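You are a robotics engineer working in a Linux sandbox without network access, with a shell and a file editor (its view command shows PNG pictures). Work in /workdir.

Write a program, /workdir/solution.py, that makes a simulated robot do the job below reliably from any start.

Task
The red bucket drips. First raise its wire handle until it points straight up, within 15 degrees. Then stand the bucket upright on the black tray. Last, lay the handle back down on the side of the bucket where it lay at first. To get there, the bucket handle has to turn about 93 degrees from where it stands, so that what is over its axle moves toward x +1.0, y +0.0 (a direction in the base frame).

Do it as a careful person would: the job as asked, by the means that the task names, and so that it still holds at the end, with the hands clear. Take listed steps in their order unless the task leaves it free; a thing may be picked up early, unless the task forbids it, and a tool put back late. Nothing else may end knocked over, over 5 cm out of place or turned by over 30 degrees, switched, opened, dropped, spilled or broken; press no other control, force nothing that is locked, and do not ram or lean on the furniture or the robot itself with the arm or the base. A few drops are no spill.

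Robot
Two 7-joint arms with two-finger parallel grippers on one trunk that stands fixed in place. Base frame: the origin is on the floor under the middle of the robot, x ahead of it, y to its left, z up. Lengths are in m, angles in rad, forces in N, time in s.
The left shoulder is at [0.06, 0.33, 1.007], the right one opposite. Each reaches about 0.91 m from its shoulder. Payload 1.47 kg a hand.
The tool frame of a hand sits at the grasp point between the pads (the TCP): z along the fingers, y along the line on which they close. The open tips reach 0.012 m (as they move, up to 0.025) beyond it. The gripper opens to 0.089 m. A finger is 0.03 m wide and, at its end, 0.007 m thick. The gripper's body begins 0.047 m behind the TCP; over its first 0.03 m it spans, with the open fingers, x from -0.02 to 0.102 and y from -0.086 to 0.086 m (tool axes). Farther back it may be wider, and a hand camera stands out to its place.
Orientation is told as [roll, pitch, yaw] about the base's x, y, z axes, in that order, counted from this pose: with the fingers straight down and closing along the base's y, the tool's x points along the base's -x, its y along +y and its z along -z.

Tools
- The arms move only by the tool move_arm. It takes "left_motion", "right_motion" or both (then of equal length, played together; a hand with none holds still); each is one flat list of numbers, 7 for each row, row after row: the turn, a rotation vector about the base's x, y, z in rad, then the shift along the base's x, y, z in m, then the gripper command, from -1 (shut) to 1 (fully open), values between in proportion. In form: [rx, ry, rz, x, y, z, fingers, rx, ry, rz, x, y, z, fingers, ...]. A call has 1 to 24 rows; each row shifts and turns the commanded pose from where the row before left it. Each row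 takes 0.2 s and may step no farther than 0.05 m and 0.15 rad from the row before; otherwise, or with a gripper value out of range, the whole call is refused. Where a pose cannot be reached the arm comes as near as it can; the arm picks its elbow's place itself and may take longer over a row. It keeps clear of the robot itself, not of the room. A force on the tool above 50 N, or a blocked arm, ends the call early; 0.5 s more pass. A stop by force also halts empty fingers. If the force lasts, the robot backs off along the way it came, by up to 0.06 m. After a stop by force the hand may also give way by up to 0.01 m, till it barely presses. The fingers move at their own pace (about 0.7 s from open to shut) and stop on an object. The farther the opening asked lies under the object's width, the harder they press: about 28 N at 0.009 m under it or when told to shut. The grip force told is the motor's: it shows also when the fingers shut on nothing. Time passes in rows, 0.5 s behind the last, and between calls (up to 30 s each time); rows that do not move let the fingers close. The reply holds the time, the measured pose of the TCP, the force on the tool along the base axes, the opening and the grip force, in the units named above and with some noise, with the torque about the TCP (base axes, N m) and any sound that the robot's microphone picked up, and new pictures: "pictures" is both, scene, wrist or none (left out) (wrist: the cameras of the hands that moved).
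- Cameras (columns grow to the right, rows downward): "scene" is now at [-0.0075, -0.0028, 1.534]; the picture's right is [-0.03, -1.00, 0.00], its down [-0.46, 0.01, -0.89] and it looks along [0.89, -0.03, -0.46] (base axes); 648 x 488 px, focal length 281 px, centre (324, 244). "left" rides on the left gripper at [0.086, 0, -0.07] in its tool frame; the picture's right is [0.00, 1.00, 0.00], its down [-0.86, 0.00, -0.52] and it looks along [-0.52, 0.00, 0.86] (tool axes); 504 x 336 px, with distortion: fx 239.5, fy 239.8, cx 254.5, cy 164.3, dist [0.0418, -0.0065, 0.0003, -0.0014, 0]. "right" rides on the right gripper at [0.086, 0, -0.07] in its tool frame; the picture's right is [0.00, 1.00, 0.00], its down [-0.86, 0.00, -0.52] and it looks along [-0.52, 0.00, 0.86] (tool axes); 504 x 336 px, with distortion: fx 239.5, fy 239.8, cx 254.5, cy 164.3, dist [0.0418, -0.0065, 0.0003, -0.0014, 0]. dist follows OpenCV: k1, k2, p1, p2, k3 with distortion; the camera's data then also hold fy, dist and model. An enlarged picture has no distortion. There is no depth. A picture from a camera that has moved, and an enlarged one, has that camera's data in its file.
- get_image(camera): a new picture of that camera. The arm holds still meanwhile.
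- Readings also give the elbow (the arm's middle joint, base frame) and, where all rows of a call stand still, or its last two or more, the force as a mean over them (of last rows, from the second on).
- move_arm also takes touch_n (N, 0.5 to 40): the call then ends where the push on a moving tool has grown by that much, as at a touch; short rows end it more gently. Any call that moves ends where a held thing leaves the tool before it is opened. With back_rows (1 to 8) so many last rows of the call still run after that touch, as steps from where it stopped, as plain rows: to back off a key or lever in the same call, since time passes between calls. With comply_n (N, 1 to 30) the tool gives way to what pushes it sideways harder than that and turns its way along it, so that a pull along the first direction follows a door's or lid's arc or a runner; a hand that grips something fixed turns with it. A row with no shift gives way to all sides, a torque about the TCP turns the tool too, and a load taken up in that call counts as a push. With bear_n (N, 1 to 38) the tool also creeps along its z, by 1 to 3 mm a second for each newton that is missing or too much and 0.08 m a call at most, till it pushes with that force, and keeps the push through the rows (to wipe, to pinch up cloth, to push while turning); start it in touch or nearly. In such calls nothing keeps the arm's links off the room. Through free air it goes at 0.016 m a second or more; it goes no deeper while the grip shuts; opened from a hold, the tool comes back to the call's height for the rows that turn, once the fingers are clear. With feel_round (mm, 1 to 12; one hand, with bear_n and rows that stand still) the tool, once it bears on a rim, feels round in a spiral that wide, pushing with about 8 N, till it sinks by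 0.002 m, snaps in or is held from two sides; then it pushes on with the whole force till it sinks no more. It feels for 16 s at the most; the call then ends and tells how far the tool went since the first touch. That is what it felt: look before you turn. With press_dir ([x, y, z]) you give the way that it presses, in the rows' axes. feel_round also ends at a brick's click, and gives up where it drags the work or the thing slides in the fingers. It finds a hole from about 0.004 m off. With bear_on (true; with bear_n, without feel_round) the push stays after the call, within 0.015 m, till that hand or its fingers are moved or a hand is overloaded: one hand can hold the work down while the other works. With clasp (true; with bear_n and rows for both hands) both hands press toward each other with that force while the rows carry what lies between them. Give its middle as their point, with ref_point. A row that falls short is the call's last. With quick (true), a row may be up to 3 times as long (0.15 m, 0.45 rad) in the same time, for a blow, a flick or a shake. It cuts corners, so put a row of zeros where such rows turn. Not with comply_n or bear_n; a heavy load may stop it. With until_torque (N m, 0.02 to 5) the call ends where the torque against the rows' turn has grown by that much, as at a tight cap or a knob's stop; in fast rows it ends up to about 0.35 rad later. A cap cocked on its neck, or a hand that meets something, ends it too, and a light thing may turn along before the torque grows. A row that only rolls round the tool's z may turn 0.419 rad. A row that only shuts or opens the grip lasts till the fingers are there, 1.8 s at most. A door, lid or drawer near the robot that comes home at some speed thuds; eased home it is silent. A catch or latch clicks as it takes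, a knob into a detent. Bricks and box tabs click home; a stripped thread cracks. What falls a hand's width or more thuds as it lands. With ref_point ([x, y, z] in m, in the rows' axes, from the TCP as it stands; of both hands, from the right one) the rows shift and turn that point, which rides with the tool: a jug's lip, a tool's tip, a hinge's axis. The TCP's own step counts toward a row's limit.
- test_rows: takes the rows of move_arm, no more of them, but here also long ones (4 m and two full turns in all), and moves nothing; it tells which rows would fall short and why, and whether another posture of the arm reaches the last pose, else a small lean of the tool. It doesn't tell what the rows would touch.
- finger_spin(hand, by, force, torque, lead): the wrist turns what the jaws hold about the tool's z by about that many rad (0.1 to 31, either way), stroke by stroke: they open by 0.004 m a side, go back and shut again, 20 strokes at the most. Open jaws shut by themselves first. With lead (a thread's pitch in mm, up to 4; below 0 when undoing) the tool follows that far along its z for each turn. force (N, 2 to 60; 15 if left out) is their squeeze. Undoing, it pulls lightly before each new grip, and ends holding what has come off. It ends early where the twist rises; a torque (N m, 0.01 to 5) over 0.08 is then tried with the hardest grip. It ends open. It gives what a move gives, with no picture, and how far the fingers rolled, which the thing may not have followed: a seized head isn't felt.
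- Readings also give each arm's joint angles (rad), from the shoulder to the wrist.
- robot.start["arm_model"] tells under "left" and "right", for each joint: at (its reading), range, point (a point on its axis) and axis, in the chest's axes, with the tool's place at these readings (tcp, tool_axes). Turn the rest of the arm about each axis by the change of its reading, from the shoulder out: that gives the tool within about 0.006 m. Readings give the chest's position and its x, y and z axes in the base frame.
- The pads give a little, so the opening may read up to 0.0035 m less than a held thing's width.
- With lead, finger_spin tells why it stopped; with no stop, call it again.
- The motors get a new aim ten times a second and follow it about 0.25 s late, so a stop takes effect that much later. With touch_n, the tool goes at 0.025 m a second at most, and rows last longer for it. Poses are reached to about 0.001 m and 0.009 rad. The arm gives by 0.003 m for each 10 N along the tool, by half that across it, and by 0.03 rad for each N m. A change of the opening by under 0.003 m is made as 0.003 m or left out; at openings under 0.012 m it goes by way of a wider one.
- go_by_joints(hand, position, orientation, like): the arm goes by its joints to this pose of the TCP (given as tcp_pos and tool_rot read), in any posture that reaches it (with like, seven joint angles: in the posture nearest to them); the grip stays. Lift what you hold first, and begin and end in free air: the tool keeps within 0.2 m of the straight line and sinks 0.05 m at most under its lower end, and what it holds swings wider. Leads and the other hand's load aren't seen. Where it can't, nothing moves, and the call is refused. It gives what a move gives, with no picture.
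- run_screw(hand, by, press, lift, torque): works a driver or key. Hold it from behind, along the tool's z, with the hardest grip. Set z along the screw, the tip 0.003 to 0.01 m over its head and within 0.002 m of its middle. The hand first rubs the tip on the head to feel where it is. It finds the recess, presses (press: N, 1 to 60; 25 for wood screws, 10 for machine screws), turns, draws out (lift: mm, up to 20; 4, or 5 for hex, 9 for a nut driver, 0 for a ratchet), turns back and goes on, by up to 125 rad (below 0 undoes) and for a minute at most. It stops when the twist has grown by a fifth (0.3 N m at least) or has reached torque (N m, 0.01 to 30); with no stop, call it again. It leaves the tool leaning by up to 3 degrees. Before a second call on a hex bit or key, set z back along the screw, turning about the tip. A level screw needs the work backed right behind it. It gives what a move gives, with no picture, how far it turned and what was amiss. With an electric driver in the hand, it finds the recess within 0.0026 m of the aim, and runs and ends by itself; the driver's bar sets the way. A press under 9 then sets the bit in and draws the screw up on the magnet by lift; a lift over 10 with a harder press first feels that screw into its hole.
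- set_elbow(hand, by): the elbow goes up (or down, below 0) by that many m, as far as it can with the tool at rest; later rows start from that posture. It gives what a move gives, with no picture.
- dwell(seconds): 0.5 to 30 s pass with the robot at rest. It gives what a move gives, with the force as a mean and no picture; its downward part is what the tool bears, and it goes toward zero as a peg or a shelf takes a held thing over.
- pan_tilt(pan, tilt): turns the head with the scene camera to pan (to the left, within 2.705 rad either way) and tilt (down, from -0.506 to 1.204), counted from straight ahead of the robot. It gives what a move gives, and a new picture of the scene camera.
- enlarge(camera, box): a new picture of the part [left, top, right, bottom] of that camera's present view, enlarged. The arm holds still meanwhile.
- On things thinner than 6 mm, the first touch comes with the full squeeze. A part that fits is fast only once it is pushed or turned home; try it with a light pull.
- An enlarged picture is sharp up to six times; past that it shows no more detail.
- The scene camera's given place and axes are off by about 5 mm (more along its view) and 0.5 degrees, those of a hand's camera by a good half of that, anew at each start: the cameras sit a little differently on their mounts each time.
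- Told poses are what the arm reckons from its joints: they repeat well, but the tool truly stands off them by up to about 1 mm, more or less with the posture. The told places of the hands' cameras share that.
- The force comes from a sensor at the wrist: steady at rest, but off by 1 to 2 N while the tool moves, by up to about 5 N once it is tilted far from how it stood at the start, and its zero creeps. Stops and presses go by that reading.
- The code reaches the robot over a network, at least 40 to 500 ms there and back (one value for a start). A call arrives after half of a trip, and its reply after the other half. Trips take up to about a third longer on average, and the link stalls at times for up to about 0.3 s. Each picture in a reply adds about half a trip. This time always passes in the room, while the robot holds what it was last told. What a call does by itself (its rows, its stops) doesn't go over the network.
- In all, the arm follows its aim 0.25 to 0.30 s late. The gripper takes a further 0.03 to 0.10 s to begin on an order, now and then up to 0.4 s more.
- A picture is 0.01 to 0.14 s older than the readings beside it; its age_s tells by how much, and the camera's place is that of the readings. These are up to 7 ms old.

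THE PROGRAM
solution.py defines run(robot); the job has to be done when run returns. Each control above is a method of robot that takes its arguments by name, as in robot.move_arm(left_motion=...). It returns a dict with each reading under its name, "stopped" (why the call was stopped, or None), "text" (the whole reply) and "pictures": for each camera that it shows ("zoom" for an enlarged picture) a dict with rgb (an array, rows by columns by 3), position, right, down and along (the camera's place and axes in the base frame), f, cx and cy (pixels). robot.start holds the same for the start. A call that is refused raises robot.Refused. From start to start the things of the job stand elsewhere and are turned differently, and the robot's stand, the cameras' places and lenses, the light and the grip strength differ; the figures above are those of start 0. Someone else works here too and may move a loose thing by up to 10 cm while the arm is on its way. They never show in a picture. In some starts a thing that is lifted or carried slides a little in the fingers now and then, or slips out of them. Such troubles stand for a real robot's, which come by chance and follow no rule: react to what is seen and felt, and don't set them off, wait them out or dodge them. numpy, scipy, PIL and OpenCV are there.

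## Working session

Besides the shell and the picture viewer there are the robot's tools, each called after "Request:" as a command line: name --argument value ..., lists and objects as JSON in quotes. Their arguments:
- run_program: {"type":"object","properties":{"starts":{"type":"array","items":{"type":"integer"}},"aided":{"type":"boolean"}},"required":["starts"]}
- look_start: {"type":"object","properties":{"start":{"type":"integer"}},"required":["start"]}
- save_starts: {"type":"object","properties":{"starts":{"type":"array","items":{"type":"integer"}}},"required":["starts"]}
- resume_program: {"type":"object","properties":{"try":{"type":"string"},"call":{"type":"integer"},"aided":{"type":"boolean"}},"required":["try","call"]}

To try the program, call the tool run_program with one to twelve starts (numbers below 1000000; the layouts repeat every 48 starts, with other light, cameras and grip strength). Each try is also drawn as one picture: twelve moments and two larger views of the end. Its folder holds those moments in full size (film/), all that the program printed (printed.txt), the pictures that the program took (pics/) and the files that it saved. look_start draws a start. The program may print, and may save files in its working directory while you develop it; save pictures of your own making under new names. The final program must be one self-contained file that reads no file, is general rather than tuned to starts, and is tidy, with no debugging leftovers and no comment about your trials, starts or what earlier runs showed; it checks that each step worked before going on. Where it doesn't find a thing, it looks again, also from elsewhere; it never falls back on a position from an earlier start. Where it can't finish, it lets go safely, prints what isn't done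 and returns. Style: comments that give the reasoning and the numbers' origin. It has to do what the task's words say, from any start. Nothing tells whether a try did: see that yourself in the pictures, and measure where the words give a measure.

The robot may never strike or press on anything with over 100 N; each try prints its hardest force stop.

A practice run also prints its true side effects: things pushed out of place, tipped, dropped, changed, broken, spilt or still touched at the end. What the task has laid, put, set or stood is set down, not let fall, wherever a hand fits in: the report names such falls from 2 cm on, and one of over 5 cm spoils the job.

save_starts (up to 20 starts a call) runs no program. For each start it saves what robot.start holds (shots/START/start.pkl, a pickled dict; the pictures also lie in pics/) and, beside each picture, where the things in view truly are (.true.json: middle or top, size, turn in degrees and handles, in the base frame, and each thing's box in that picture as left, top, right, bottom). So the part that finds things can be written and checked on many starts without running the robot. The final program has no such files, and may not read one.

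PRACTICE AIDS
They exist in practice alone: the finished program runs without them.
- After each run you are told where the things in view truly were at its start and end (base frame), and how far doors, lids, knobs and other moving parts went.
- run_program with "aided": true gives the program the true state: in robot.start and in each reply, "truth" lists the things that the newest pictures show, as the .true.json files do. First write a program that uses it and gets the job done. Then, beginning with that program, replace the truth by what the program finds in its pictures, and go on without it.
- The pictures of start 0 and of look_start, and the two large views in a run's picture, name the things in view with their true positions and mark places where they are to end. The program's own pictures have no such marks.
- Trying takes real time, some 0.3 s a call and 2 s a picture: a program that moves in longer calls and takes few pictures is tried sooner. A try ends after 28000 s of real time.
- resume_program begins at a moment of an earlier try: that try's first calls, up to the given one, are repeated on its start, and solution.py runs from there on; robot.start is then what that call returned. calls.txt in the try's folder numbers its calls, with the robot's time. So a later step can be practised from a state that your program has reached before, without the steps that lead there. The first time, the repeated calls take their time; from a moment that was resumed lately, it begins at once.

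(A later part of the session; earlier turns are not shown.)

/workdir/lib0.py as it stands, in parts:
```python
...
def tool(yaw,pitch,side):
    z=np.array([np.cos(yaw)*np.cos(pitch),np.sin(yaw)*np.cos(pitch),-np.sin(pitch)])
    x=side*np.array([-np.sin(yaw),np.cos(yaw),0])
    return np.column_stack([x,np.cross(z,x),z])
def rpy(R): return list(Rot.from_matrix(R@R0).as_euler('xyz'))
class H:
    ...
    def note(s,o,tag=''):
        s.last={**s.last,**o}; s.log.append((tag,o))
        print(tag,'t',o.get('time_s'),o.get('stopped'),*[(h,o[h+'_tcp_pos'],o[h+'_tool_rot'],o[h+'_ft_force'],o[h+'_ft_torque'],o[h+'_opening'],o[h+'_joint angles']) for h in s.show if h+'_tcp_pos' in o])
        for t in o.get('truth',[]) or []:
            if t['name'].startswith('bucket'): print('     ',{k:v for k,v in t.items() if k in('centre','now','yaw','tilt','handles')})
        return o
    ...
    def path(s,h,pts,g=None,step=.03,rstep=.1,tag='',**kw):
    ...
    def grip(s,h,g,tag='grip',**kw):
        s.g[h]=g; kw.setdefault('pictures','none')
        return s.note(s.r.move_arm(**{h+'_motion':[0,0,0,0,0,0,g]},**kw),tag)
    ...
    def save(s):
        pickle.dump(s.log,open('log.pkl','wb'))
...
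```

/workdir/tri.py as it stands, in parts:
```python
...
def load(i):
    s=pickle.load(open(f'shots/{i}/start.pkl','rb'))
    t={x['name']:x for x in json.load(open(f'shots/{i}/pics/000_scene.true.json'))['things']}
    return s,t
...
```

Request:
run_program --starts '[0]' --aided true

```text
start 0: the program ran to its end; ended at 19 s after 21 calls; force stops 0; side effects: none; picture: runs/005_start0/film.png
truly, at the start (base frame, m): bucket handle middle [0.511, -0.128, 1.186], turned to 93.0 degrees (shut 93.0, open -93.0); bucket middle [0.644, -0.132, 1.08], turned -92.0 degrees; serving tray middle [0.659, 0.165, 0.955], turned -90.0 degrees; igniter button middle [0.495, -0.312, 0.887], slid to -0.0 (shut 0.0, open 0.004); flowered tea towel loop middle [0.501, 0.52, 0.868], turned -90.0 degrees; bicycle tea towel middle [0.644, -0.49, 0.961], its own corners [[0.487, -0.312, 0.869], [0.487, -0.669, 0.867], [0.853, -0.665, 0.977], [0.855, -0.309, 0.977]], 85% lying open; butter dish middle [0.675, -0.465, 0.989], turned -65.0 degrees
truly, at the end (base frame, m): bucket handle middle [0.511, -0.128, 1.186], turned to 93.0 degrees (shut 93.0, open -93.0); bucket middle [0.644, -0.132, 1.08], turned -92.0 degrees; serving tray middle [0.659, 0.165, 0.955], turned -90.0 degrees; right counter drawer middle [0.69, -0.08, 0.838], slid to 0.0 (shut 0.0, open 0.328); counter bin lid middle [0.807, 0.295, 1.238], turned to -0.0 degrees (shut 0.0, open 80.0)
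truly, parts that move: bucket handle turns from 93 (shut) to -93 (open) degrees: 93 at the start, 93 to 93 on the way, 93 at the end; igniter button slides from 0 (shut) to 4 (open) mm: -0 at the start, -0 to -0 on the way, -0 at the end; right counter drawer slides from 0 (shut) to 328 (open) mm: 0 at the start, 0 to 0 on the way, 0 at the end; counter bin lid turns from 0 (shut) to 80 (open) degrees: -0 at the start, -0 to -0 on the way, -0 at the end
'centre': [0.511, -0.128, 1.186], 'handles': [[0.498, -0.128, 1.185]], 'now': 93.0}
      {'centre': [0.644, -0.132, 1.08], 'yaw': -92.0, 'tilt': 0}
 t None None
      {'centre': [0.511, -0.128, 1.186], 'handles': [[0.498, -0.128, 1.185]], 'now': 93.0}
      {'centre': [0.644, -0.132, 1.08], 'yaw': -92.0, 'tilt': 0}
 t None None
      {'centre': [0.511, -0.128, 1.186], 'handles': [[0.498, -0.128, 1.185]], 'now': 93.0}
      {'centre': [0.644, -0.132, 1.08], 'yaw': -92.0, 'tilt': 0}
grip t 16.7 None ('right', [0.4473, -0.1272, 1.1852], [1.573, 0.0, -1.597], [-0.9, -0.3, 1.1], [0.06, 0.13, -0.01], 0.0356, [1.121, -0.737, -0.229, 2.644, -1.936, 1.066, 0.398])
      {'centre': [0.511, -0.128, 1.186], 'handles': [[0.498, -0.128, 1.185]], 'now': 93.0}
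      {'centre': [0.644, -0.132, 1.08], 'yaw': -92.0, 'tilt': 0}
 t None None
      {'centre': [0.511, -0.128, 1.186], 'handles': [[0.498, -0.128, 1.185]], 'now': 93.0}
      {'centre': [0.644, -0.132, 1.08], 'yaw': -92.0, 'tilt': 0}
 t None None
      {'centre': [0.511, -0.128, 1.186], 'handles': [[0.498, -0.128, 1.185]], 'now': 93.0}
      {'centre': [0.644, -0.132, 1.08], 'yaw': -92.0, 'tilt': 0}
grip t 17.9 None ('right', [0.4473, -0.1272, 1.1851], [1.573, 0.0, -1.597], [-0.9, -0.3, 1.1], [0.05, 0.12, -0.02], 0.0196, [1.121, -0.737, -0.229, 2.644, -1.936, 1.066, 0.398])
      {'centre': [0.511, -0.128, 1.186], 'handles': [[0.498, -0.128, 1.185]], 'now': 93.0}
      {'centre': [0.644, -0.132, 1.08], 'yaw': -92.0, 'tilt': 0}
 t None None
      {'centre': [0.511, -0.128, 1.186], 'handles': [[0.498, -0.128, 1.185]], 'now': 93.0}
      {'centre': [0.644, -0.132, 1.08], 'yaw': -92.0, 'tilt': 0}
 t None None
      {'centre': [0.511, -0.128, 1.186], 'handles': [[0.498, -0.128, 1.185]], 'now': 93.0}
      {'centre': [0.644, -0.132, 1.08], 'yaw': -92.0, 'tilt': 0}
grip t 19.0 None ('right', [0.4473, -0.1272, 1.1851], [1.573, 0.0, -1.597], [-0.9, -0.3, 1.0], [0.05, 0.12, -0.01], 0.0, [1.121, -0.737, -0.229, 2.644, -1.936, 1.066, 0.398])
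      {'centre': [0.511, -0.128, 1.186], 'handles': [[0.498, -0.128, 1.185]], 'now': 93.0}
      {'centre': [0.644, -0.132, 1.08], 'yaw': -92.0, 'tilt': 0}
 t None None
      {'centre': [0.511, -0.128, 1.186], 'handles': [[0.498, -0.128, 1.185]], 'now': 93.0}
      {'centre': [0.644, -0.132, 1.08], 'yaw': -92.0, 'tilt': 0}
 t None None
      {'centre': [0.511, -0.128, 1.186], 'handles': [[0.498, -0.128, 1.185]], 'now': 93.0}
      {'centre': [0.644, -0.132, 1.08], 'yaw': -92.0, 'tilt': 0}
```

```bash
cd /workdir; ls runs/005_start0 runs/005_start0/*/; head -c 5000 runs/005_start0/printed.txt; cat runs/005_start0/calls.txt | cut -c1-200
```

```text
runs/005_start0:
calls.txt
film
film.png
log.pkl
pics
printed.txt
solution.py

runs/005_start0/film/:
00_0s.png
01_6s.png
02_6s.png
03_7s.png
04_7s.png
05_13s.png
06_13s.png
07_14s.png
08_14s.png
09_19s.png
10_19s.png
11_19s.png

runs/005_start0/pics/:
000_left.json
000_left.png
000_right.json
000_right.png
000_scene.json
000_scene.png
001_zoom.json
001_zoom.png
002_zoom.json
002_zoom.png
003_zoom.json
003_zoom.png
005_right.json
005_right.png
005_scene.json
005_scene.png
006_right.json
006_right.png
006_scene.json
006_scene.png
007_zoom.json
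007_zoom.png
010_left.json
010_left.png
010_scene.json
010_scene.png
012_left.json
012_left.png
013_right.json
013_right.png
015_left.json
015_left.png
016_right.json
016_right.png
018_left.json
018_left.png
019_right.json
019_right.png
022_left.json
022_left.png
023_right.json
023_right.png
[{'name': 'bucket handle', 'centre': [0.511, -0.128, 1.186], 'handles': [[0.498, -0.128, 1.185]], 'moves': 'turns', 'axis': [-0.03, -1.0, 0.0], 'pivot': [0.644, -0.132, 1.193], 'now': 93.0, 'shut_open': [93.0, -93.0]}, {'name': 'bucket', 'centre': [0.644, -0.132, 1.08], 'size': [0.28, 0.276, 0.265], 'yaw': -92.0, 'tilt': 0, 'foot_top_z': [0.948, 1.213]}, {'name': 'serving tray', 'centre': [0.659, 0.165, 0.955], 'size': [0.27, 0.2, 0.014], 'yaw': -90.0, 'tilt': 0, 'foot_top_z': [0.948, 0.962]}, {'name': 'igniter button', 'centre': [0.495, -0.312, 0.887], 'handles': [[0.491, -0.312, 0.888]], 'moves': 'slides', 'axis': [0.98, 0.0, -0.2], 'now': -0.0, 'shut_open': [0.0, 0.004]}, {'name': 'flowered tea towel loop', 'centre': [0.501, 0.52, 0.868], 'size': [0.028, 0.004, 0.03], 'yaw': -90.0, 'tilt': 1, 'foot_top_z': [0.853, 0.883]}, {'name': 'bicycle tea towel', 'centre': [0.644, -0.49, 0.961], 'corners': [[0.853, -0.665, 0.977], [0.855, -0.309, 0.977], [0.487, -0.312, 0.869], [0.487, -0.669, 0.867]], 'top_z': 0.98, 'own_corners': [[0.487, -0.312, 0.869], [0.487, -0.669, 0.867], [0.853, -0.665, 0.977], [0.855, -0.309, 0.977]], 'lies_open': 0.85}, {'name': 'butter dish', 'centre': [0.675, -0.465, 0.989], 'size': [0.115, 0.07, 0.024], 'yaw': -65.0, 'tilt': 0, 'foot_top_z': [0.977, 1.001]}]
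{'position': array([-0.0075, -0.0028,  1.534 ]), 'right': array([-0.0299, -0.9996,  0.    ]), 'down': array([-0.4611,  0.0138, -0.8872]), 'along': array([ 0.8868, -0.0266, -0.4613]), 'f': 946.7, 'cx': 169.2, 'cy': 148.1, 'age_s': 0.104} (488, 648, 3) dict_keys(['stopped', 'text', '3.37 times; it has an f, cx and cy of its own', 'truth', 'pictures'])
joints t 4.3 None ('right', [0.3783, -0.1246, 1.1846], [1.572, -0.002, -1.601], [-0.8, -0.4, 1.3], [0.05, 0.16, 0.0], 0.0888, [1.189, -0.887, -0.047, 2.751, -1.723, 1.216, 0.314])
      {'centre': [0.511, -0.128, 1.186], 'handles': [[0.498, -0.128, 1.185]], 'now': 93.0}
      {'centre': [0.644, -0.132, 1.08], 'yaw': -92.0, 'tilt': 0}
time_s: 4.3
left_tcp_pos: [0.3272, 0.3293, 1.2298]
left_tool_rot: [-0.007, 0.002, -0.003]
left_ft_force: [-0.2, 0.2, 0.1]
left_ft_torque: [-0.03, -0.02, 0.0]
left_opening: 0.0888
left_gripper_force: 0.0
left_joint angles: [1.522, -0.897, -0.572, 1.691, -0.536, 2.182, -2.337]
left_elbow: [0.079, 0.5321, 1.2238]
right_tcp_pos: [0.3783, -0.1246, 1.1846]
right_tool_rot: [1.572, -0.002, -1.601]
right_ft_force: [-0.8, -0.4, 1.3]
right_ft_torque: [0.05, 0.16, 0.0]
right_opening: 0.0888
right_gripper_force: 0.0
right_joint angles: [1.189, -0.887, -0.047, 2.751, -1.723, 1.216, 0.314]
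right_elbow: [-0.0102, -0.511, 1.233]
chest position: [-0.0002, -0.0001, 1.007]
chest axes: [[1.0, 0.0, 0.0], [0.0, 1.0, 0.0], [0.0, 0.0, 1.0]]
head pan, tilt: [-0.03, 0.48]
grip t 5.5 None ('right', [0.3784, -0.1249, 1.1847], [1.572, -0.002, -1.601], [-0.8, -0.3, 1.2], [0.06, 0.15, 0.0], 0.0444, [1.189, -0.887, -0.047, 2.751, -1.723, 1.216, 0.312])
      {'centre': [0.511, -0.128, 1.186], 'handles': [[0.498, -0.128, 1.185]], 'now': 93.0}
      {'centre': [0.644, -0.132, 1.08], 'yaw': -92.0, 'tilt': 0}
 t 6.8 None ('right', [0.4478, -0.1271, 1.1852], [1.571, 0.0, -1.597], [-0.8, -0.3, 0.9], [0.06, 0.1, -0.01], 0.0444, [1.121, -0.733, -0.229, 2.642, -1.934, 1.066, 0.398])
      {'centre': [0.511, -0.128, 1.186], 'handles': [[0.498, -0.128, 1.185]], 'now': 93.0}
      {'centre': [0.644, -0.132, 1.08], 'yaw': -92.0, 'tilt': 0}
joints t 13.2 None ('left', [0.4194, 0.1001, 1.1996], [-1.569, -0.004, 0.524], [-2.2, 1.0, -0.3], [-0.04, 0.0, 0.2], 0.0888, [1.084, -0.916, -0.482, 2.585, 1.778, 0.257, 2.534])
      {'centre': [0.511, -0.128, 1.186], 'handles': [[0.498, -0.128, 1.185]], 'now': 93.0}
      {'centre': [0.644, -0.132, 1.08], 'yaw': -92.0, 'tilt': 0}
grip t 14.0 None ('left', [0.4195, 0.1001, 1.2001], [-1.569, -0.004, 0.524], [-2.0, 0.9, -0.7], [-0.08, -0.05, 0.19], 0.0888, [1.086, -0.916, -0.483, 2.585, 1.775, 0.257, 2.536])
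      {'centre': [0.511, -0.128, 1.186], 'handles': [[0.498, -0.128, 1.185]], 'now': 93.0}
      {'centre': [0.644, -0.132, 1.08], 'yaw': -92.0, 'tilt': 0}
grip t 15.3 None ('right', [0.4473, -0.1272, 1.1851], [1.573, 0.0, -1.597], [-1.0, -0.4, 1.1], [0.05, 0.13, -0.01], 0.0888, [1.121, -0.737, -0.229, 2.644, -1.936, 1.066, 0.398])
      {'centre': [0.511, -0.128, 1.186], 'handles': [[0.498, -0.128, 1.185]], 'now': 93.0}
      {'centre': [0.644, -0.132, 1.08], 'yaw': -92.0, 'tilt': 0}
 t None None
      {'centre': [0.511, -0.128, 1.186], 'handles': [[0.498, -0.128, 1.185]], 'now': 93.0}
      {'centre': [0.644, -0.132, 1.08], 'yaw': -92.0, 'tilt': 0}
 t None None
      {'centre': [0.511, -0.128, 1.186], 'handles': [[0.498, -0.128, 1.185]], 'now': 93.0}
      {'centre': [0.644, -0.132, 1.08], 'yaw': -92.0, 'tilt': 0}
grip t 16.7 None ('right', [0.4473, -0.1272, 1.1852], [1.573, 0.0, -1.597], [-0.9, -0.3, 1.1], [0.06, 0.13, -0.01], 0.0356, [1.121, -0.737, -0.229, 2.644, -1.936, 1.066, 0.398])
      {'centre': [0.511, -0.128, 1.186], 'handles': [[0.498, -0.128, 1.181 0.0 s enlarge
2 0.1 s enlarge
3 0.2 s enlarge
4 4.3 s go_by_joints
5 5.5 s move_arm
6 6.8 s move_arm
7 7.0 s enlarge
8 13.2 s go_by_joints
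9 14.0 s move_arm
10 15.3 s move_arm
11 15.3 s get_image
12 15.4 s get_image
13 16.7 s move_arm
14 16.7 s get_image
15 16.8 s get_image
16 17.9 s move_arm
17 17.9 s get_image
18 18.0 s get_image
19 19.0 s move_arm
20 19.1 s get_image
21 19.2 s get_image
```

View /workdir/runs/005_start0/film.png

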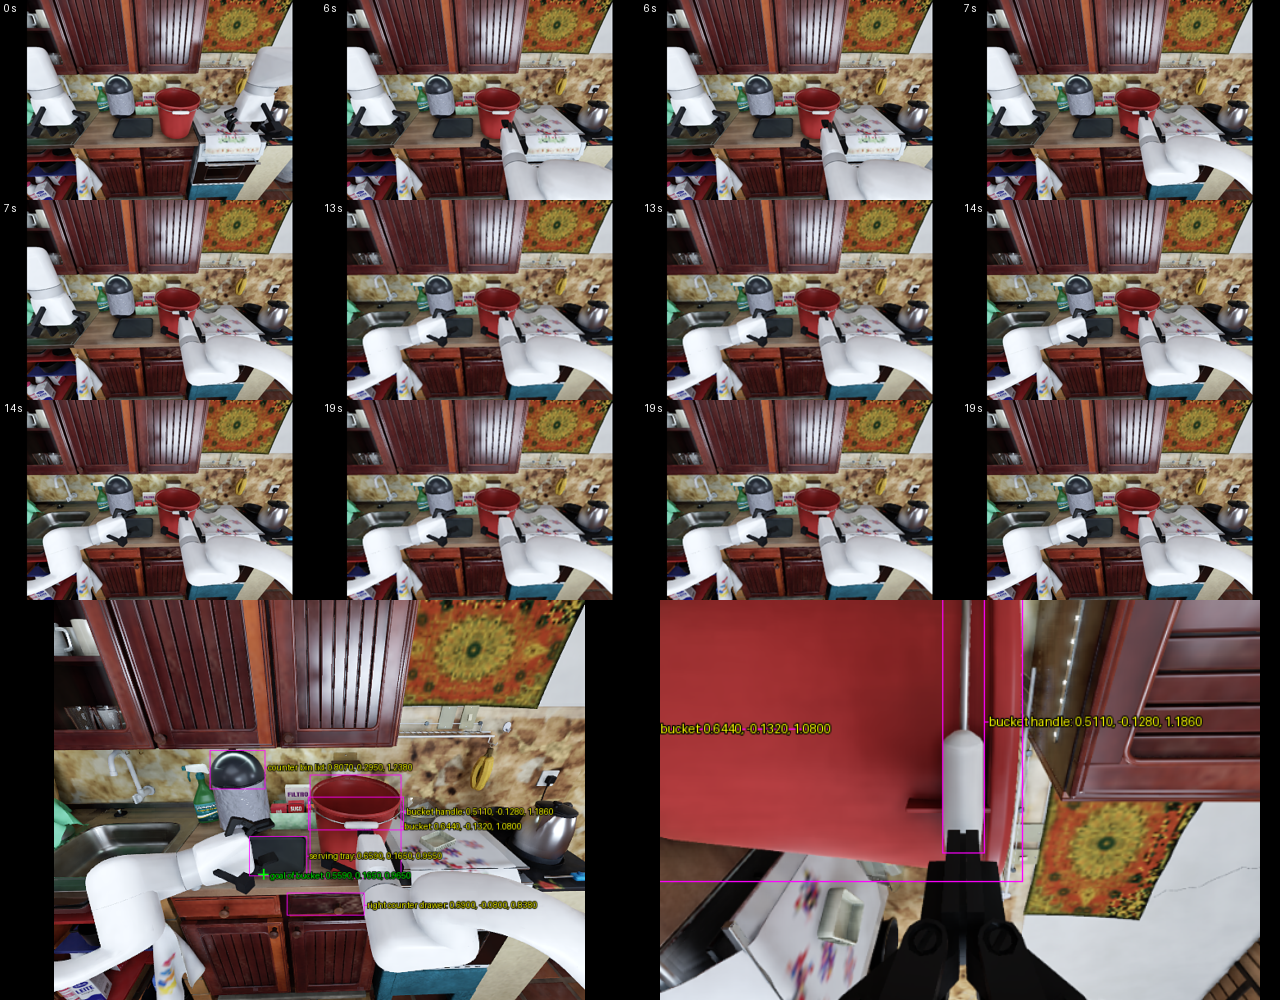

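```bash
cd /workdir; cat > cat.py <<'E'
import sys, cv2, numpy as np
# usage: cat.py out ncols scale files...
out,n,sc=sys.argv[1],int(sys.argv[2]),float(sys.argv[3])
ims=[cv2.imread(f) for f in sys.argv[4:]]
ims=[cv2.resize(i,None,fx=sc,fy=sc,interpolation=cv2.INTER_CUBIC if sc>1 else cv2.INTER_AREA) for i in ims]
H=max(i.shape[0] for i in ims);W=max(i.shape[1] for i in ims)
ims=[np.pad(i,((0,H-i.shape[0]),(0,W-i.shape[1]),(0,0))) for i in ims]
while len(ims)%n: ims.append(ims[0]*0)
cv2.imwrite(out,np.vstack([np.hstack(ims[k:k+n]) for k in range(0,len(ims),n)]))
E
P=runs/005_start0/pics; python3 cat.py v/a.png 2 1 $P/001_zoom.png $P/002_zoom.png $P/003_zoom.png $P/007_zoom.png; python3 cat.py v/b.png 3 1 $P/005_right.png $P/013_right.png $P/019_right.png $P/012_left.png $P/018_left.png $P/022_left.png
```

```text
(no output)
```

View /workdir/v/a.png

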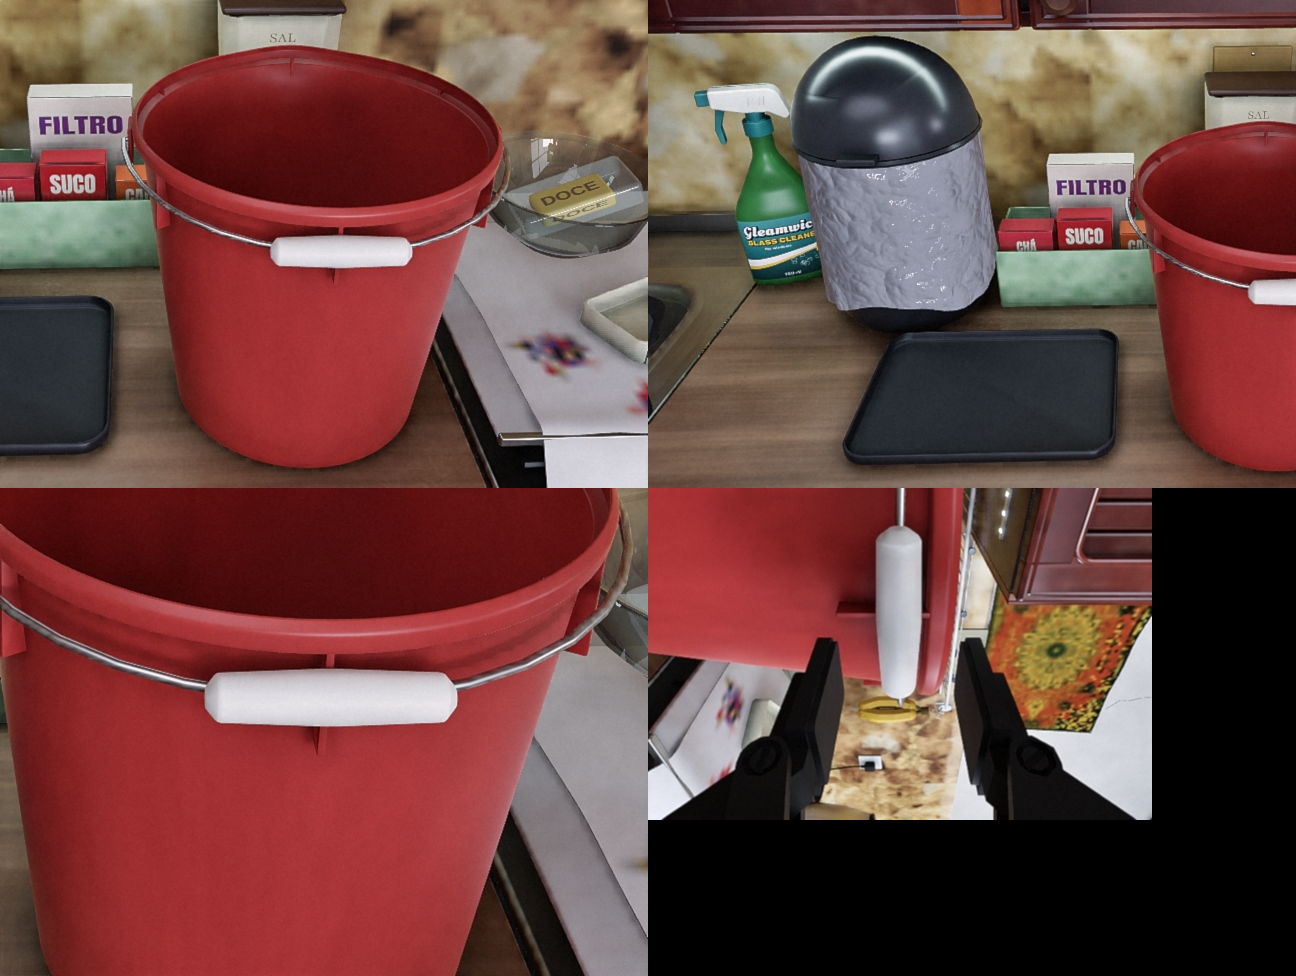

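View /workdir/v/b.png

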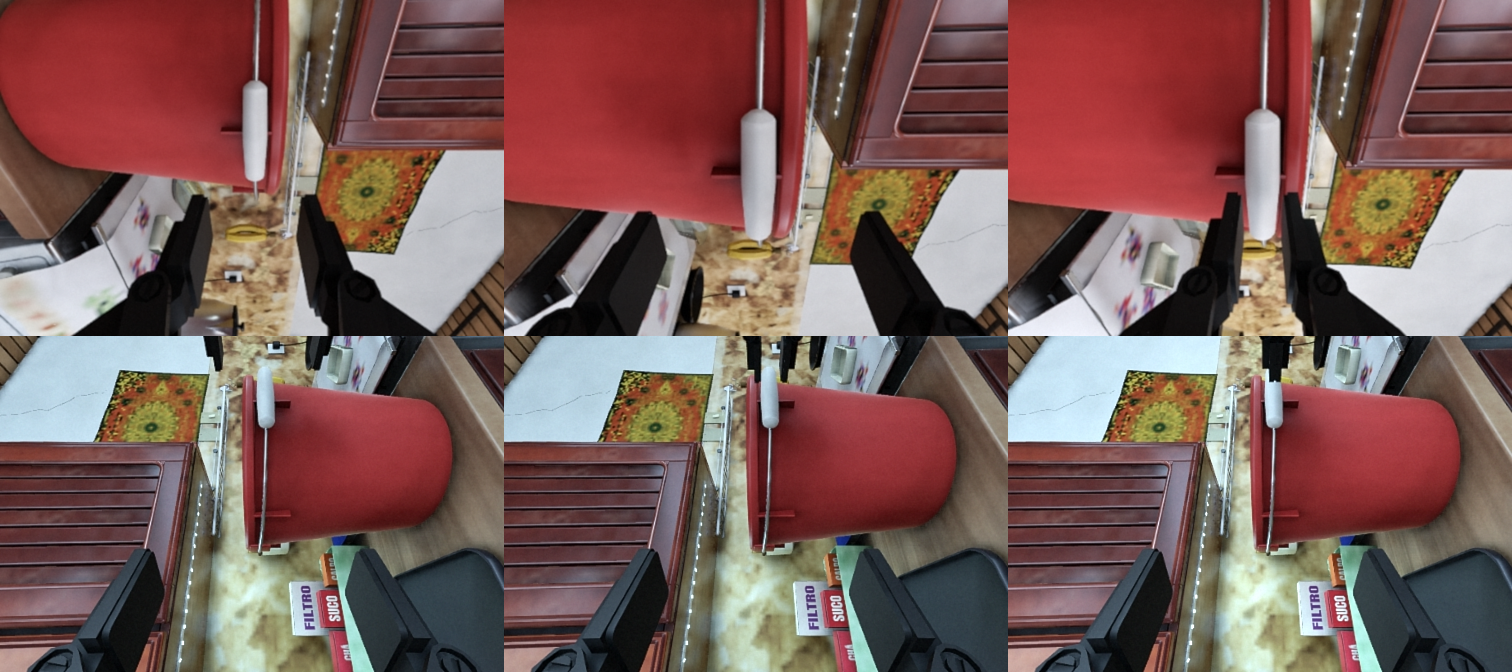

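```bash
cd /workdir; cat > geo.py <<'E'
import json, numpy as np, cv2
def loadpic(path):
    c=json.load(open(path+'.json')); c={k:(np.array(v) if isinstance(v,list) else v) for k,v in c.items()}
    c['rgb']=cv2.imread(path+'.png')[:,:,::-1].copy(); return c
def project(c,P):
    d=np.asarray(P,float)-c['position']; z=d@c['along']; x=d@c['right']/z; y=d@c['down']/z
    if c.get('dist') is not None:
        k1,k2,p1,p2,k3=c['dist']; r2=x*x+y*y; g=1+k1*r2+k2*r2**2+k3*r2**3
        x,y=x*g+2*p1*x*y+p2*(r2+2*x*x),y*g+p1*(r2+2*y*y)+2*p2*x*y
    return np.stack([c['cx']+c['f']*x,c['cy']+c.get('fy',c['f'])*y],-1)
def rays(c,uv):
    uv=np.asarray(uv,float).reshape(-1,1,2)
    K=np.array([[c['f'],0,c['cx']],[0,c.get('fy',c['f']),c['cy']],[0,0,1]])
    xy=cv2.undistortPoints(uv,K,np.asarray(c.get('dist',np.zeros(5)),float)).reshape(-1,2)
    d=xy[:,:1]*c['right']+xy[:,1:]*c['down']+c['along']
    return d/np.linalg.norm(d,axis=1)[:,None]
def tri(obs):
    A=np.zeros((3,3));b=np.zeros(3)
    for c,uv in obs:
        d=rays(c,uv)[0]; M=np.eye(3)-np.outer(d,d); A+=M; b+=M@c['position']
    P=np.linalg.solve(A,b)
    return P,[np.round(project(c,P)-uv,1) for c,uv in obs]
def onz(c,uv,z):
    d=rays(c,uv); return c['position']+d*((z-c['position'][2])/d[:,2])[:,None]
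E
cat > ov.py <<'E'
from geo import *
P='runs/005_start0/pics/'
C=np.array([.644,-.132,0]); a=np.linspace(0,2*np.pi,90)
def ring(r,z): return C+np.c_[r*np.cos(a),r*np.sin(a),z+0*a]
out=[]
for n,sc in(('001_zoom',1.5),('005_right',2),('012_left',2)):
    c=loadpic(P+n); im=cv2.resize(c['rgb'][:,:,::-1],None,fx=sc,fy=sc,interpolation=cv2.INTER_CUBIC)
    for r,z in((.095,.948),(.135,1.211),(.135,1.203),(.122,1.185)):
        for p in project(c,ring(r,z)): cv2.circle(im,(int(p[0]*sc),int(p[1]*sc)),1,(0,255,0),-1)
    G=np.array([.498,-.128,1.185]); ax=np.array([.03,1,0])
    for s in(-.043,0,.043):
        for p in project(c,G+s*ax+.01*np.c_[np.cos(a),0*a,np.sin(a)][::5]): cv2.circle(im,(int(p[0]*sc),int(p[1]*sc)),1,(255,0,0),-1)
    cv2.imwrite(f'v/o_{n}.png',im)
s=loadpic(P+'000_scene'); l=loadpic(P+'012_left'); r=loadpic(P+'005_right')
print('cabinet corner',tri([(s,(417,178)),(l,(196,107)),(r,(333,149))]))
E
python3 ov.py; python3 cat.py v/a.png 2 1 v/o_001_zoom.png v/o_005_right.png v/o_012_left.png
```

```text
cabinet corner (array([ 0.74050475, -0.27563572,  1.34199922]), [array([-0.2, -0.1]), array([-1.4, -0.5]), array([-1.7, -0.1])])
```

View /workdir/v/a.png

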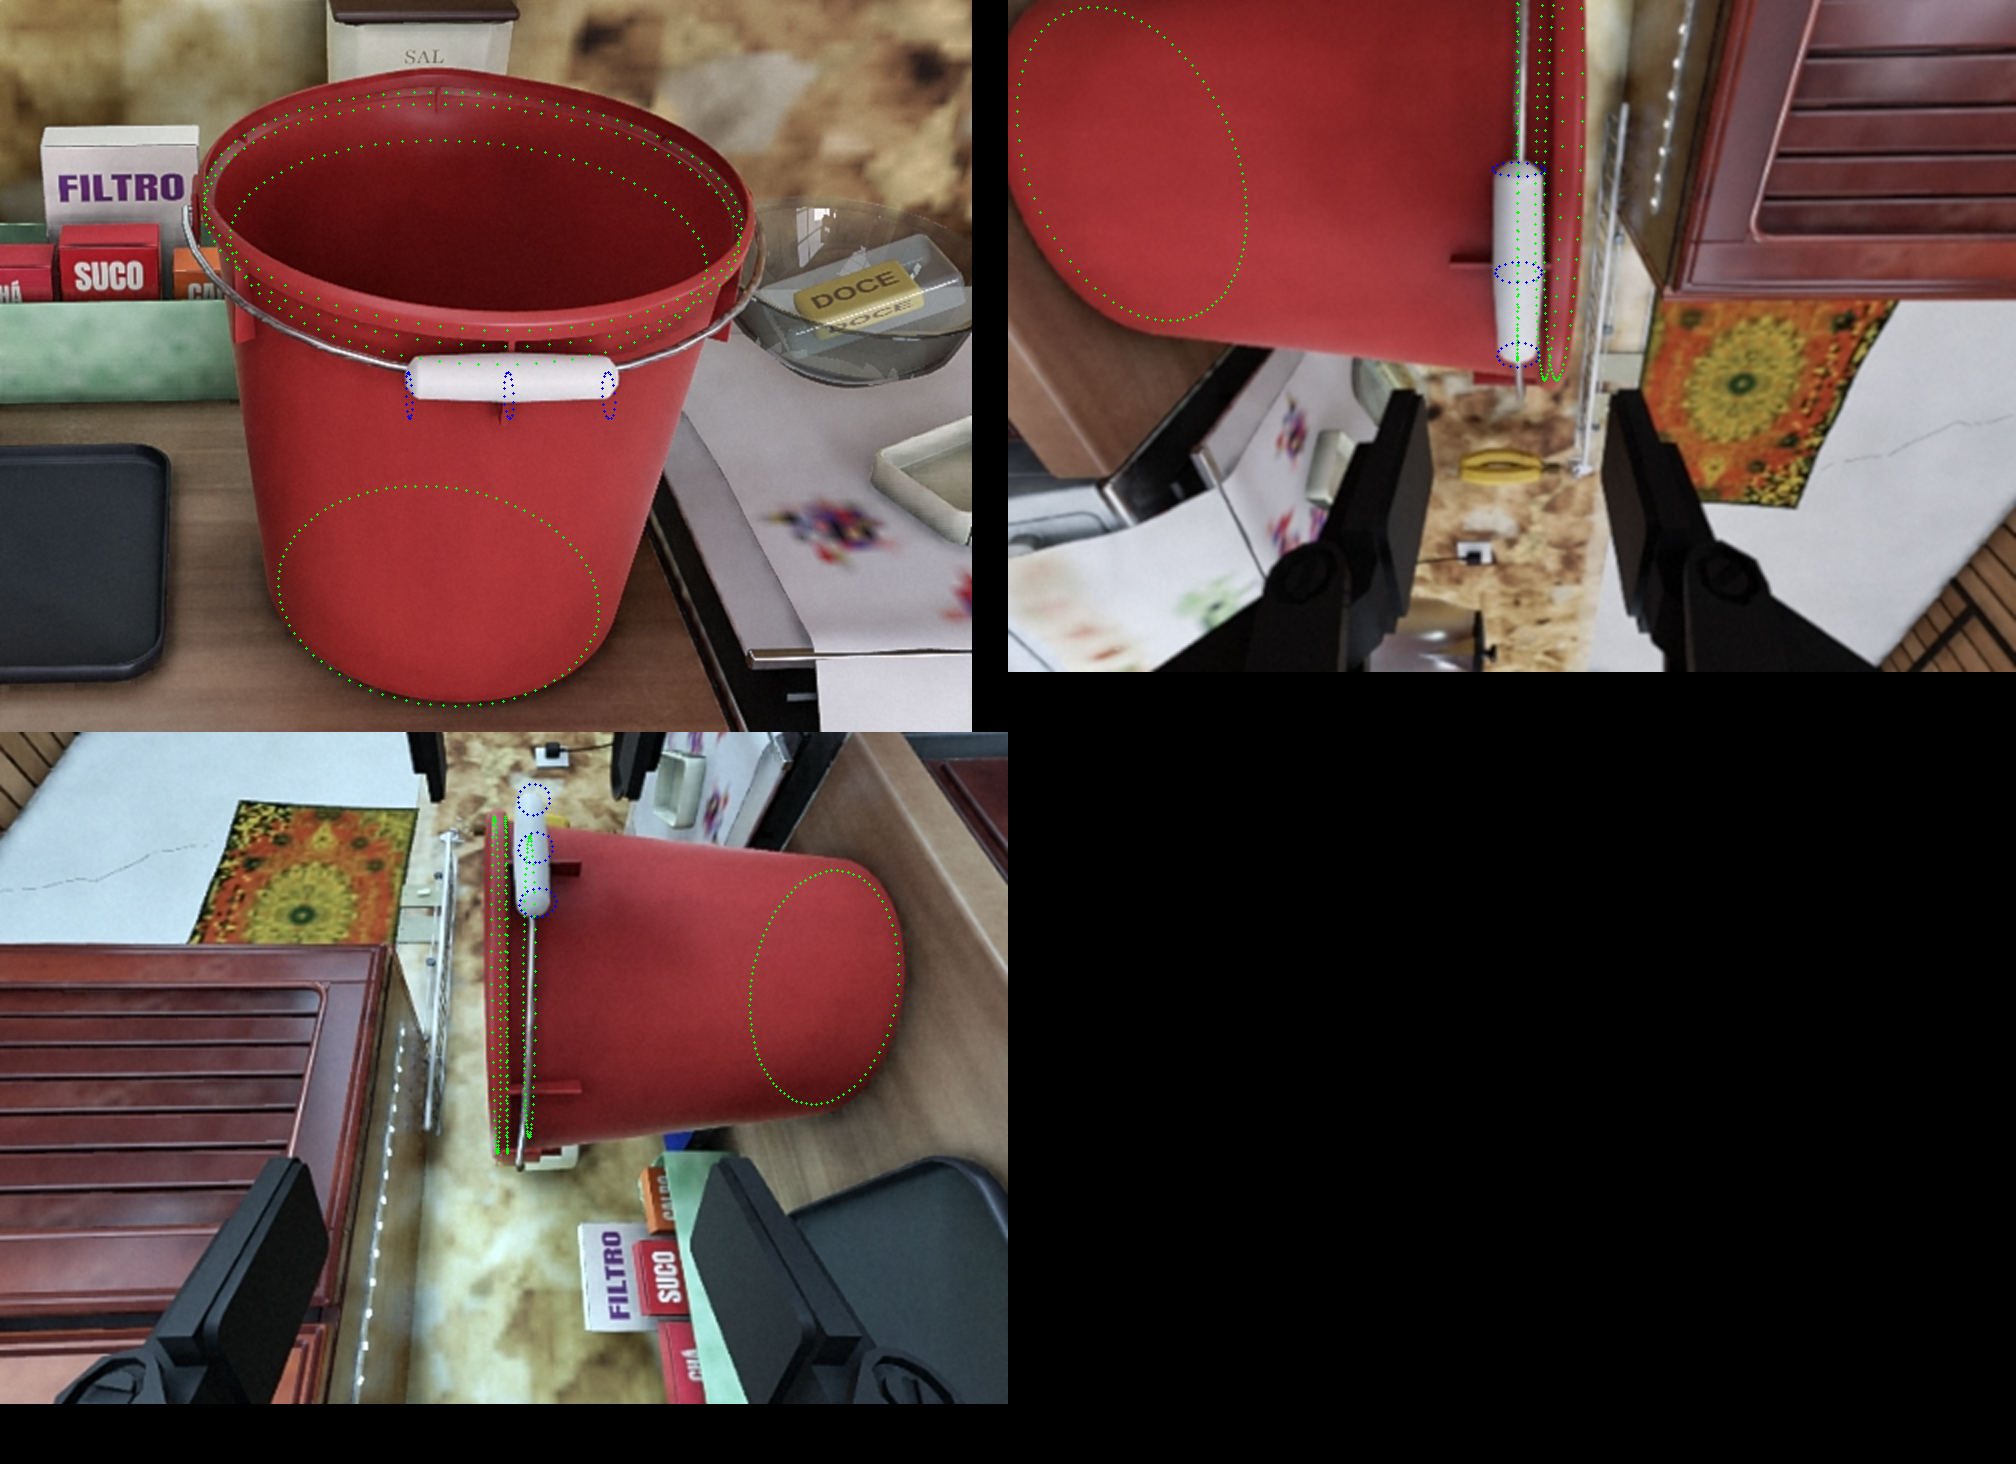

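```bash
cd /workdir; sed -i "s/print(tag,'t',o.get('time_s'),o.get('stopped'),.*/print(tag,'t',o.get('time_s'),o.get('stopped'),*[' '.join(map(str,(h[0],o[h+'_tcp_pos'],'F',o[h+'_ft_force'],'T',o[h+'_ft_torque'],'op',o[h+'_opening'],o[h+'_gripper_force']))) for h in s.show if h+'_tcp_pos' in o],*[[v for k,v in t.items() if k in('centre','now','yaw','tilt') and (k!='centre' or t['name']=='bucket')] for t in o.get('truth',[]) or [] if t['name'].startswith('bucket')])/; /for t in o.get('truth',\[\]) or \[\]:/d; /if t\['name'\].startswith('bucket'): print/d" lib0.py
cat lib0.py > solution.py; cat >> solution.py <<'E'
def gcmd(w): return 2*w/0.0888-1
def run(robot):
    h=H(robot)
    T={t['name']:t for t in robot.start['truth']}
    G=np.array(T['bucket handle']['handles'][0]); C=np.array(T['bucket handle']['pivot'])
    u=C-G; u[2]=0; u/=np.linalg.norm(u); yaw=np.arctan2(u[1],u[0])
    d=np.radians
    def at(th,pitch,back=0.019):
        R=tool(yaw,d(pitch),1)
        return C+0.146*(-u*np.sin(d(th))+np.array([0,0,np.cos(d(th))]))-back*R[:,2],R
    R=tool(yaw,0,1)
    h.note(robot.go_by_joints(hand='right',position=list(G-0.12*u),orientation=rpy(R),like=[1.2,-.9,-.26,2.7,-1.95,1.1,.3]),'joints')
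    RL=tool(d(-90),0,-1)
    h.note(robot.go_by_joints(hand='left',position=[.47,.15,1.25],orientation=rpy(RL),like=[0.81,-0.88,-0.19,2.38,-1.64,0.68,-0.11]),'joints')
    def look(tag):
        h.note(robot.get_image(camera='left'),tag)
    h.path('right',[at(93,-3,.04)],g=gcmd(.034))
    h.path('right',[at(93,-3)],step=.005,pictures='wrist'); look('in')
    h.grip('right',-1,pictures='wrist'); look('shut')
    for th in (83,73,63):
        h.path('right',[at(th+5,90-th-5),at(th,90-th)],rstep=.03,tag='turn%d'%th,pictures='wrist'); look('')
    h.grip('right',gcmd(.04),pictures='wrist'); look('open')
    h.path('right',[at(63,27,.06)],step=.01,pictures='wrist'); look('back')
    h.note(robot.dwell(seconds=5)); look('later')
    h.save()
E
```

```text
(no output)
```

Request:
run_program --starts '[0]' --aided true

```text
start 0: the program ran to its end; ended at 28 s after 19 calls; force stops 0; side effects: none; picture: runs/006_start0/film.png
truly, at the start (base frame, m): bucket handle middle [0.511, -0.128, 1.186], turned to 93.0 degrees (shut 93.0, open -93.0); bucket middle [0.644, -0.132, 1.08], turned -92.0 degrees; serving tray middle [0.659, 0.165, 0.955], turned -90.0 degrees; igniter button middle [0.495, -0.312, 0.887], slid to -0.0 (shut 0.0, open 0.004); flowered tea towel loop middle [0.501, 0.52, 0.868], turned -90.0 degrees; bicycle tea towel middle [0.644, -0.49, 0.961], its own corners [[0.487, -0.312, 0.869], [0.487, -0.669, 0.867], [0.853, -0.665, 0.977], [0.855, -0.309, 0.977]], 85% lying open; butter dish middle [0.675, -0.465, 0.989], turned -65.0 degrees
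truly, at the end (base frame, m): bucket handle middle [0.519, -0.166, 1.186], turned to 93.0 degrees (shut 93.0, open -93.0); bucket middle [0.649, -0.137, 1.08], turned -77.0 degrees; serving tray middle [0.659, 0.165, 0.955], turned -90.0 degrees; counter bin lid middle [0.807, 0.295, 1.238], turned to -0.0 degrees (shut 0.0, open 80.0); fifth wall cupboard door middle [0.725, -0.079, 1.591], turned to 0.0 degrees (shut 0.0, open 100.0); igniter button middle [0.495, -0.312, 0.887], slid to -0.0 (shut 0.0, open 0.004)
truly, parts that move: bucket handle turns from 93 (shut) to -93 (open) degrees: 93 at the start, 63.8 to 93 on the way, 93 at the end; igniter button slides from 0 (shut) to 4 (open) mm: -0 at the start, -0 to -0 on the way, -0 at the end; counter bin lid turns from 0 (shut) to 80 (open) degrees: -0 at the start, -0 to -0 on the way, -0 at the end; right counter drawer slides from 0 (shut) to 328 (open) mm: 0 at the start, 0 to 0 on the way, 0 at the end; fifth wall cupboard door turns from 0 (shut) to 100 (open) degrees: 0 at the start, 0 to 0 on the way, 0 at the end
joints t 4.1 None r [0.3775, -0.1245, 1.1851] F [-0.7, -0.5, 1.1] T [0.06, 0.13, 0.0] op 0.0888 0.0 [93.0] [[0.644, -0.132, 1.08], -92.0, 0]
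joints t 9.4 None r [0.3779, -0.125, 1.1853] F [-0.6, -0.1, 0.9] T [0.05, 0.1, -0.05] op 0.0888 0.1 [93.0] [[0.648, -0.136, 1.08], -78.0, 0]
 t 10.6 None r [0.4582, -0.1263, 1.1833] F [-1.2, -0.3, 1.1] T [0.05, 0.13, -0.01] op 0.0336 0.1 [93.0] [[0.648, -0.136, 1.08], -78.0, 0]
 t 12.2 None r [0.4797, -0.1274, 1.1836] F [-0.8, -0.1, 1.2] T [0.06, 0.15, -0.04] op 0.0336 0.1 [93.0] [[0.648, -0.136, 1.08], -78.0, 0]
in t None None [93.0] [[0.648, -0.136, 1.08], -78.0, 0]
grip t 13.3 None r [0.4796, -0.1273, 1.1838] F [-1.0, 0.0, 1.5] T [0.06, 0.09, -0.07] op 0.0188 28.0 [93.0] [[0.648, -0.136, 1.08], -78.0, 0]
shut t None None [93.0] [[0.648, -0.136, 1.08], -78.0, 0]
turn83 t 15.3 None r [0.4803, -0.1274, 1.2127] F [-0.6, -0.6, -0.3] T [-0.17, 0.19, 0.02] op 0.0188 28.4 [83.1] [[0.647, -0.136, 1.08], -78.0, 0]
 t None None [83.1] [[0.647, -0.136, 1.08], -78.0, 0]
turn73 t 17.2 None r [0.486, -0.1279, 1.2412] F [-0.2, -0.2, 0.7] T [-0.35, -0.04, 0.01] op 0.0192 27.9 [73.4] [[0.648, -0.137, 1.081], -78.0, 1]
 t None None [73.4] [[0.648, -0.137, 1.081], -78.0, 1]
turn63 t 19.3 None r [0.4974, -0.1282, 1.2685] F [0.1, -0.2, 0.6] T [-0.34, -0.16, 0.05] op 0.0196 27.8 [63.8] [[0.649, -0.14, 1.083], -80.0, 2]
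 t None None [63.8] [[0.649, -0.14, 1.083], -80.0, 2]
grip t 20.4 None r [0.4974, -0.1285, 1.2684] F [-0.6, -0.3, 0.3] T [0.04, 0.08, -0.02] op 0.0404 0.8 [67.2] [[0.649, -0.137, 1.08], -77.0, 0]
open t None None [67.2] [[0.649, -0.137, 1.08], -77.0, 0]
 t 22.3 None r [0.4605, -0.1274, 1.2863] F [-0.5, -0.5, 0.8] T [0.06, 0.06, 0.0] op 0.0404 0.0 [93.0] [[0.649, -0.137, 1.08], -77.0, 0]
back t None None [93.0] [[0.649, -0.137, 1.08], -77.0, 0]
 t 28.0 None r [0.4604, -0.1268, 1.2865] F [-0.6, -0.3, 0.7] T [0.05, 0.05, -0.01] op 0.0404 0.0 [93.0] [[0.649, -0.137, 1.08], -77.0, 0]
later t None None [93.0] [[0.649, -0.137, 1.08], -77.0, 0]
```

```bash
cd /workdir; P=runs/006_start0/pics; ls $P | grep png | tr '\n' ' '; ls runs/006_start0/film; python3 cat.py v/a.png 3 1 $(ls $P/*_left.png | sed -n '2p;3p;4p;5p;6p;7p') $(ls $P/*_right.png | sed -n '3p;5p;6p') ; python3 cat.py v/b.png 3 0.7 $(ls runs/006_start0/film/* | sed -n '2p;3p;8p')
```

```text
000_left.png 000_right.png 000_scene.png 005_right.png 006_left.png 007_right.png 008_left.png 009_right.png 011_left.png 012_right.png 013_left.png 014_right.png 015_left.png 016_right.png 018_left.png 019_right.png 020_left.png 023_left.png 00_0s.png
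01_0s.png
02_9s.png
03_9s.png
04_15s.png
05_15s.png
06_20s.png
07_20s.png
08_28s.png
09_28s.png
10_28s.png
11_28s.png
```

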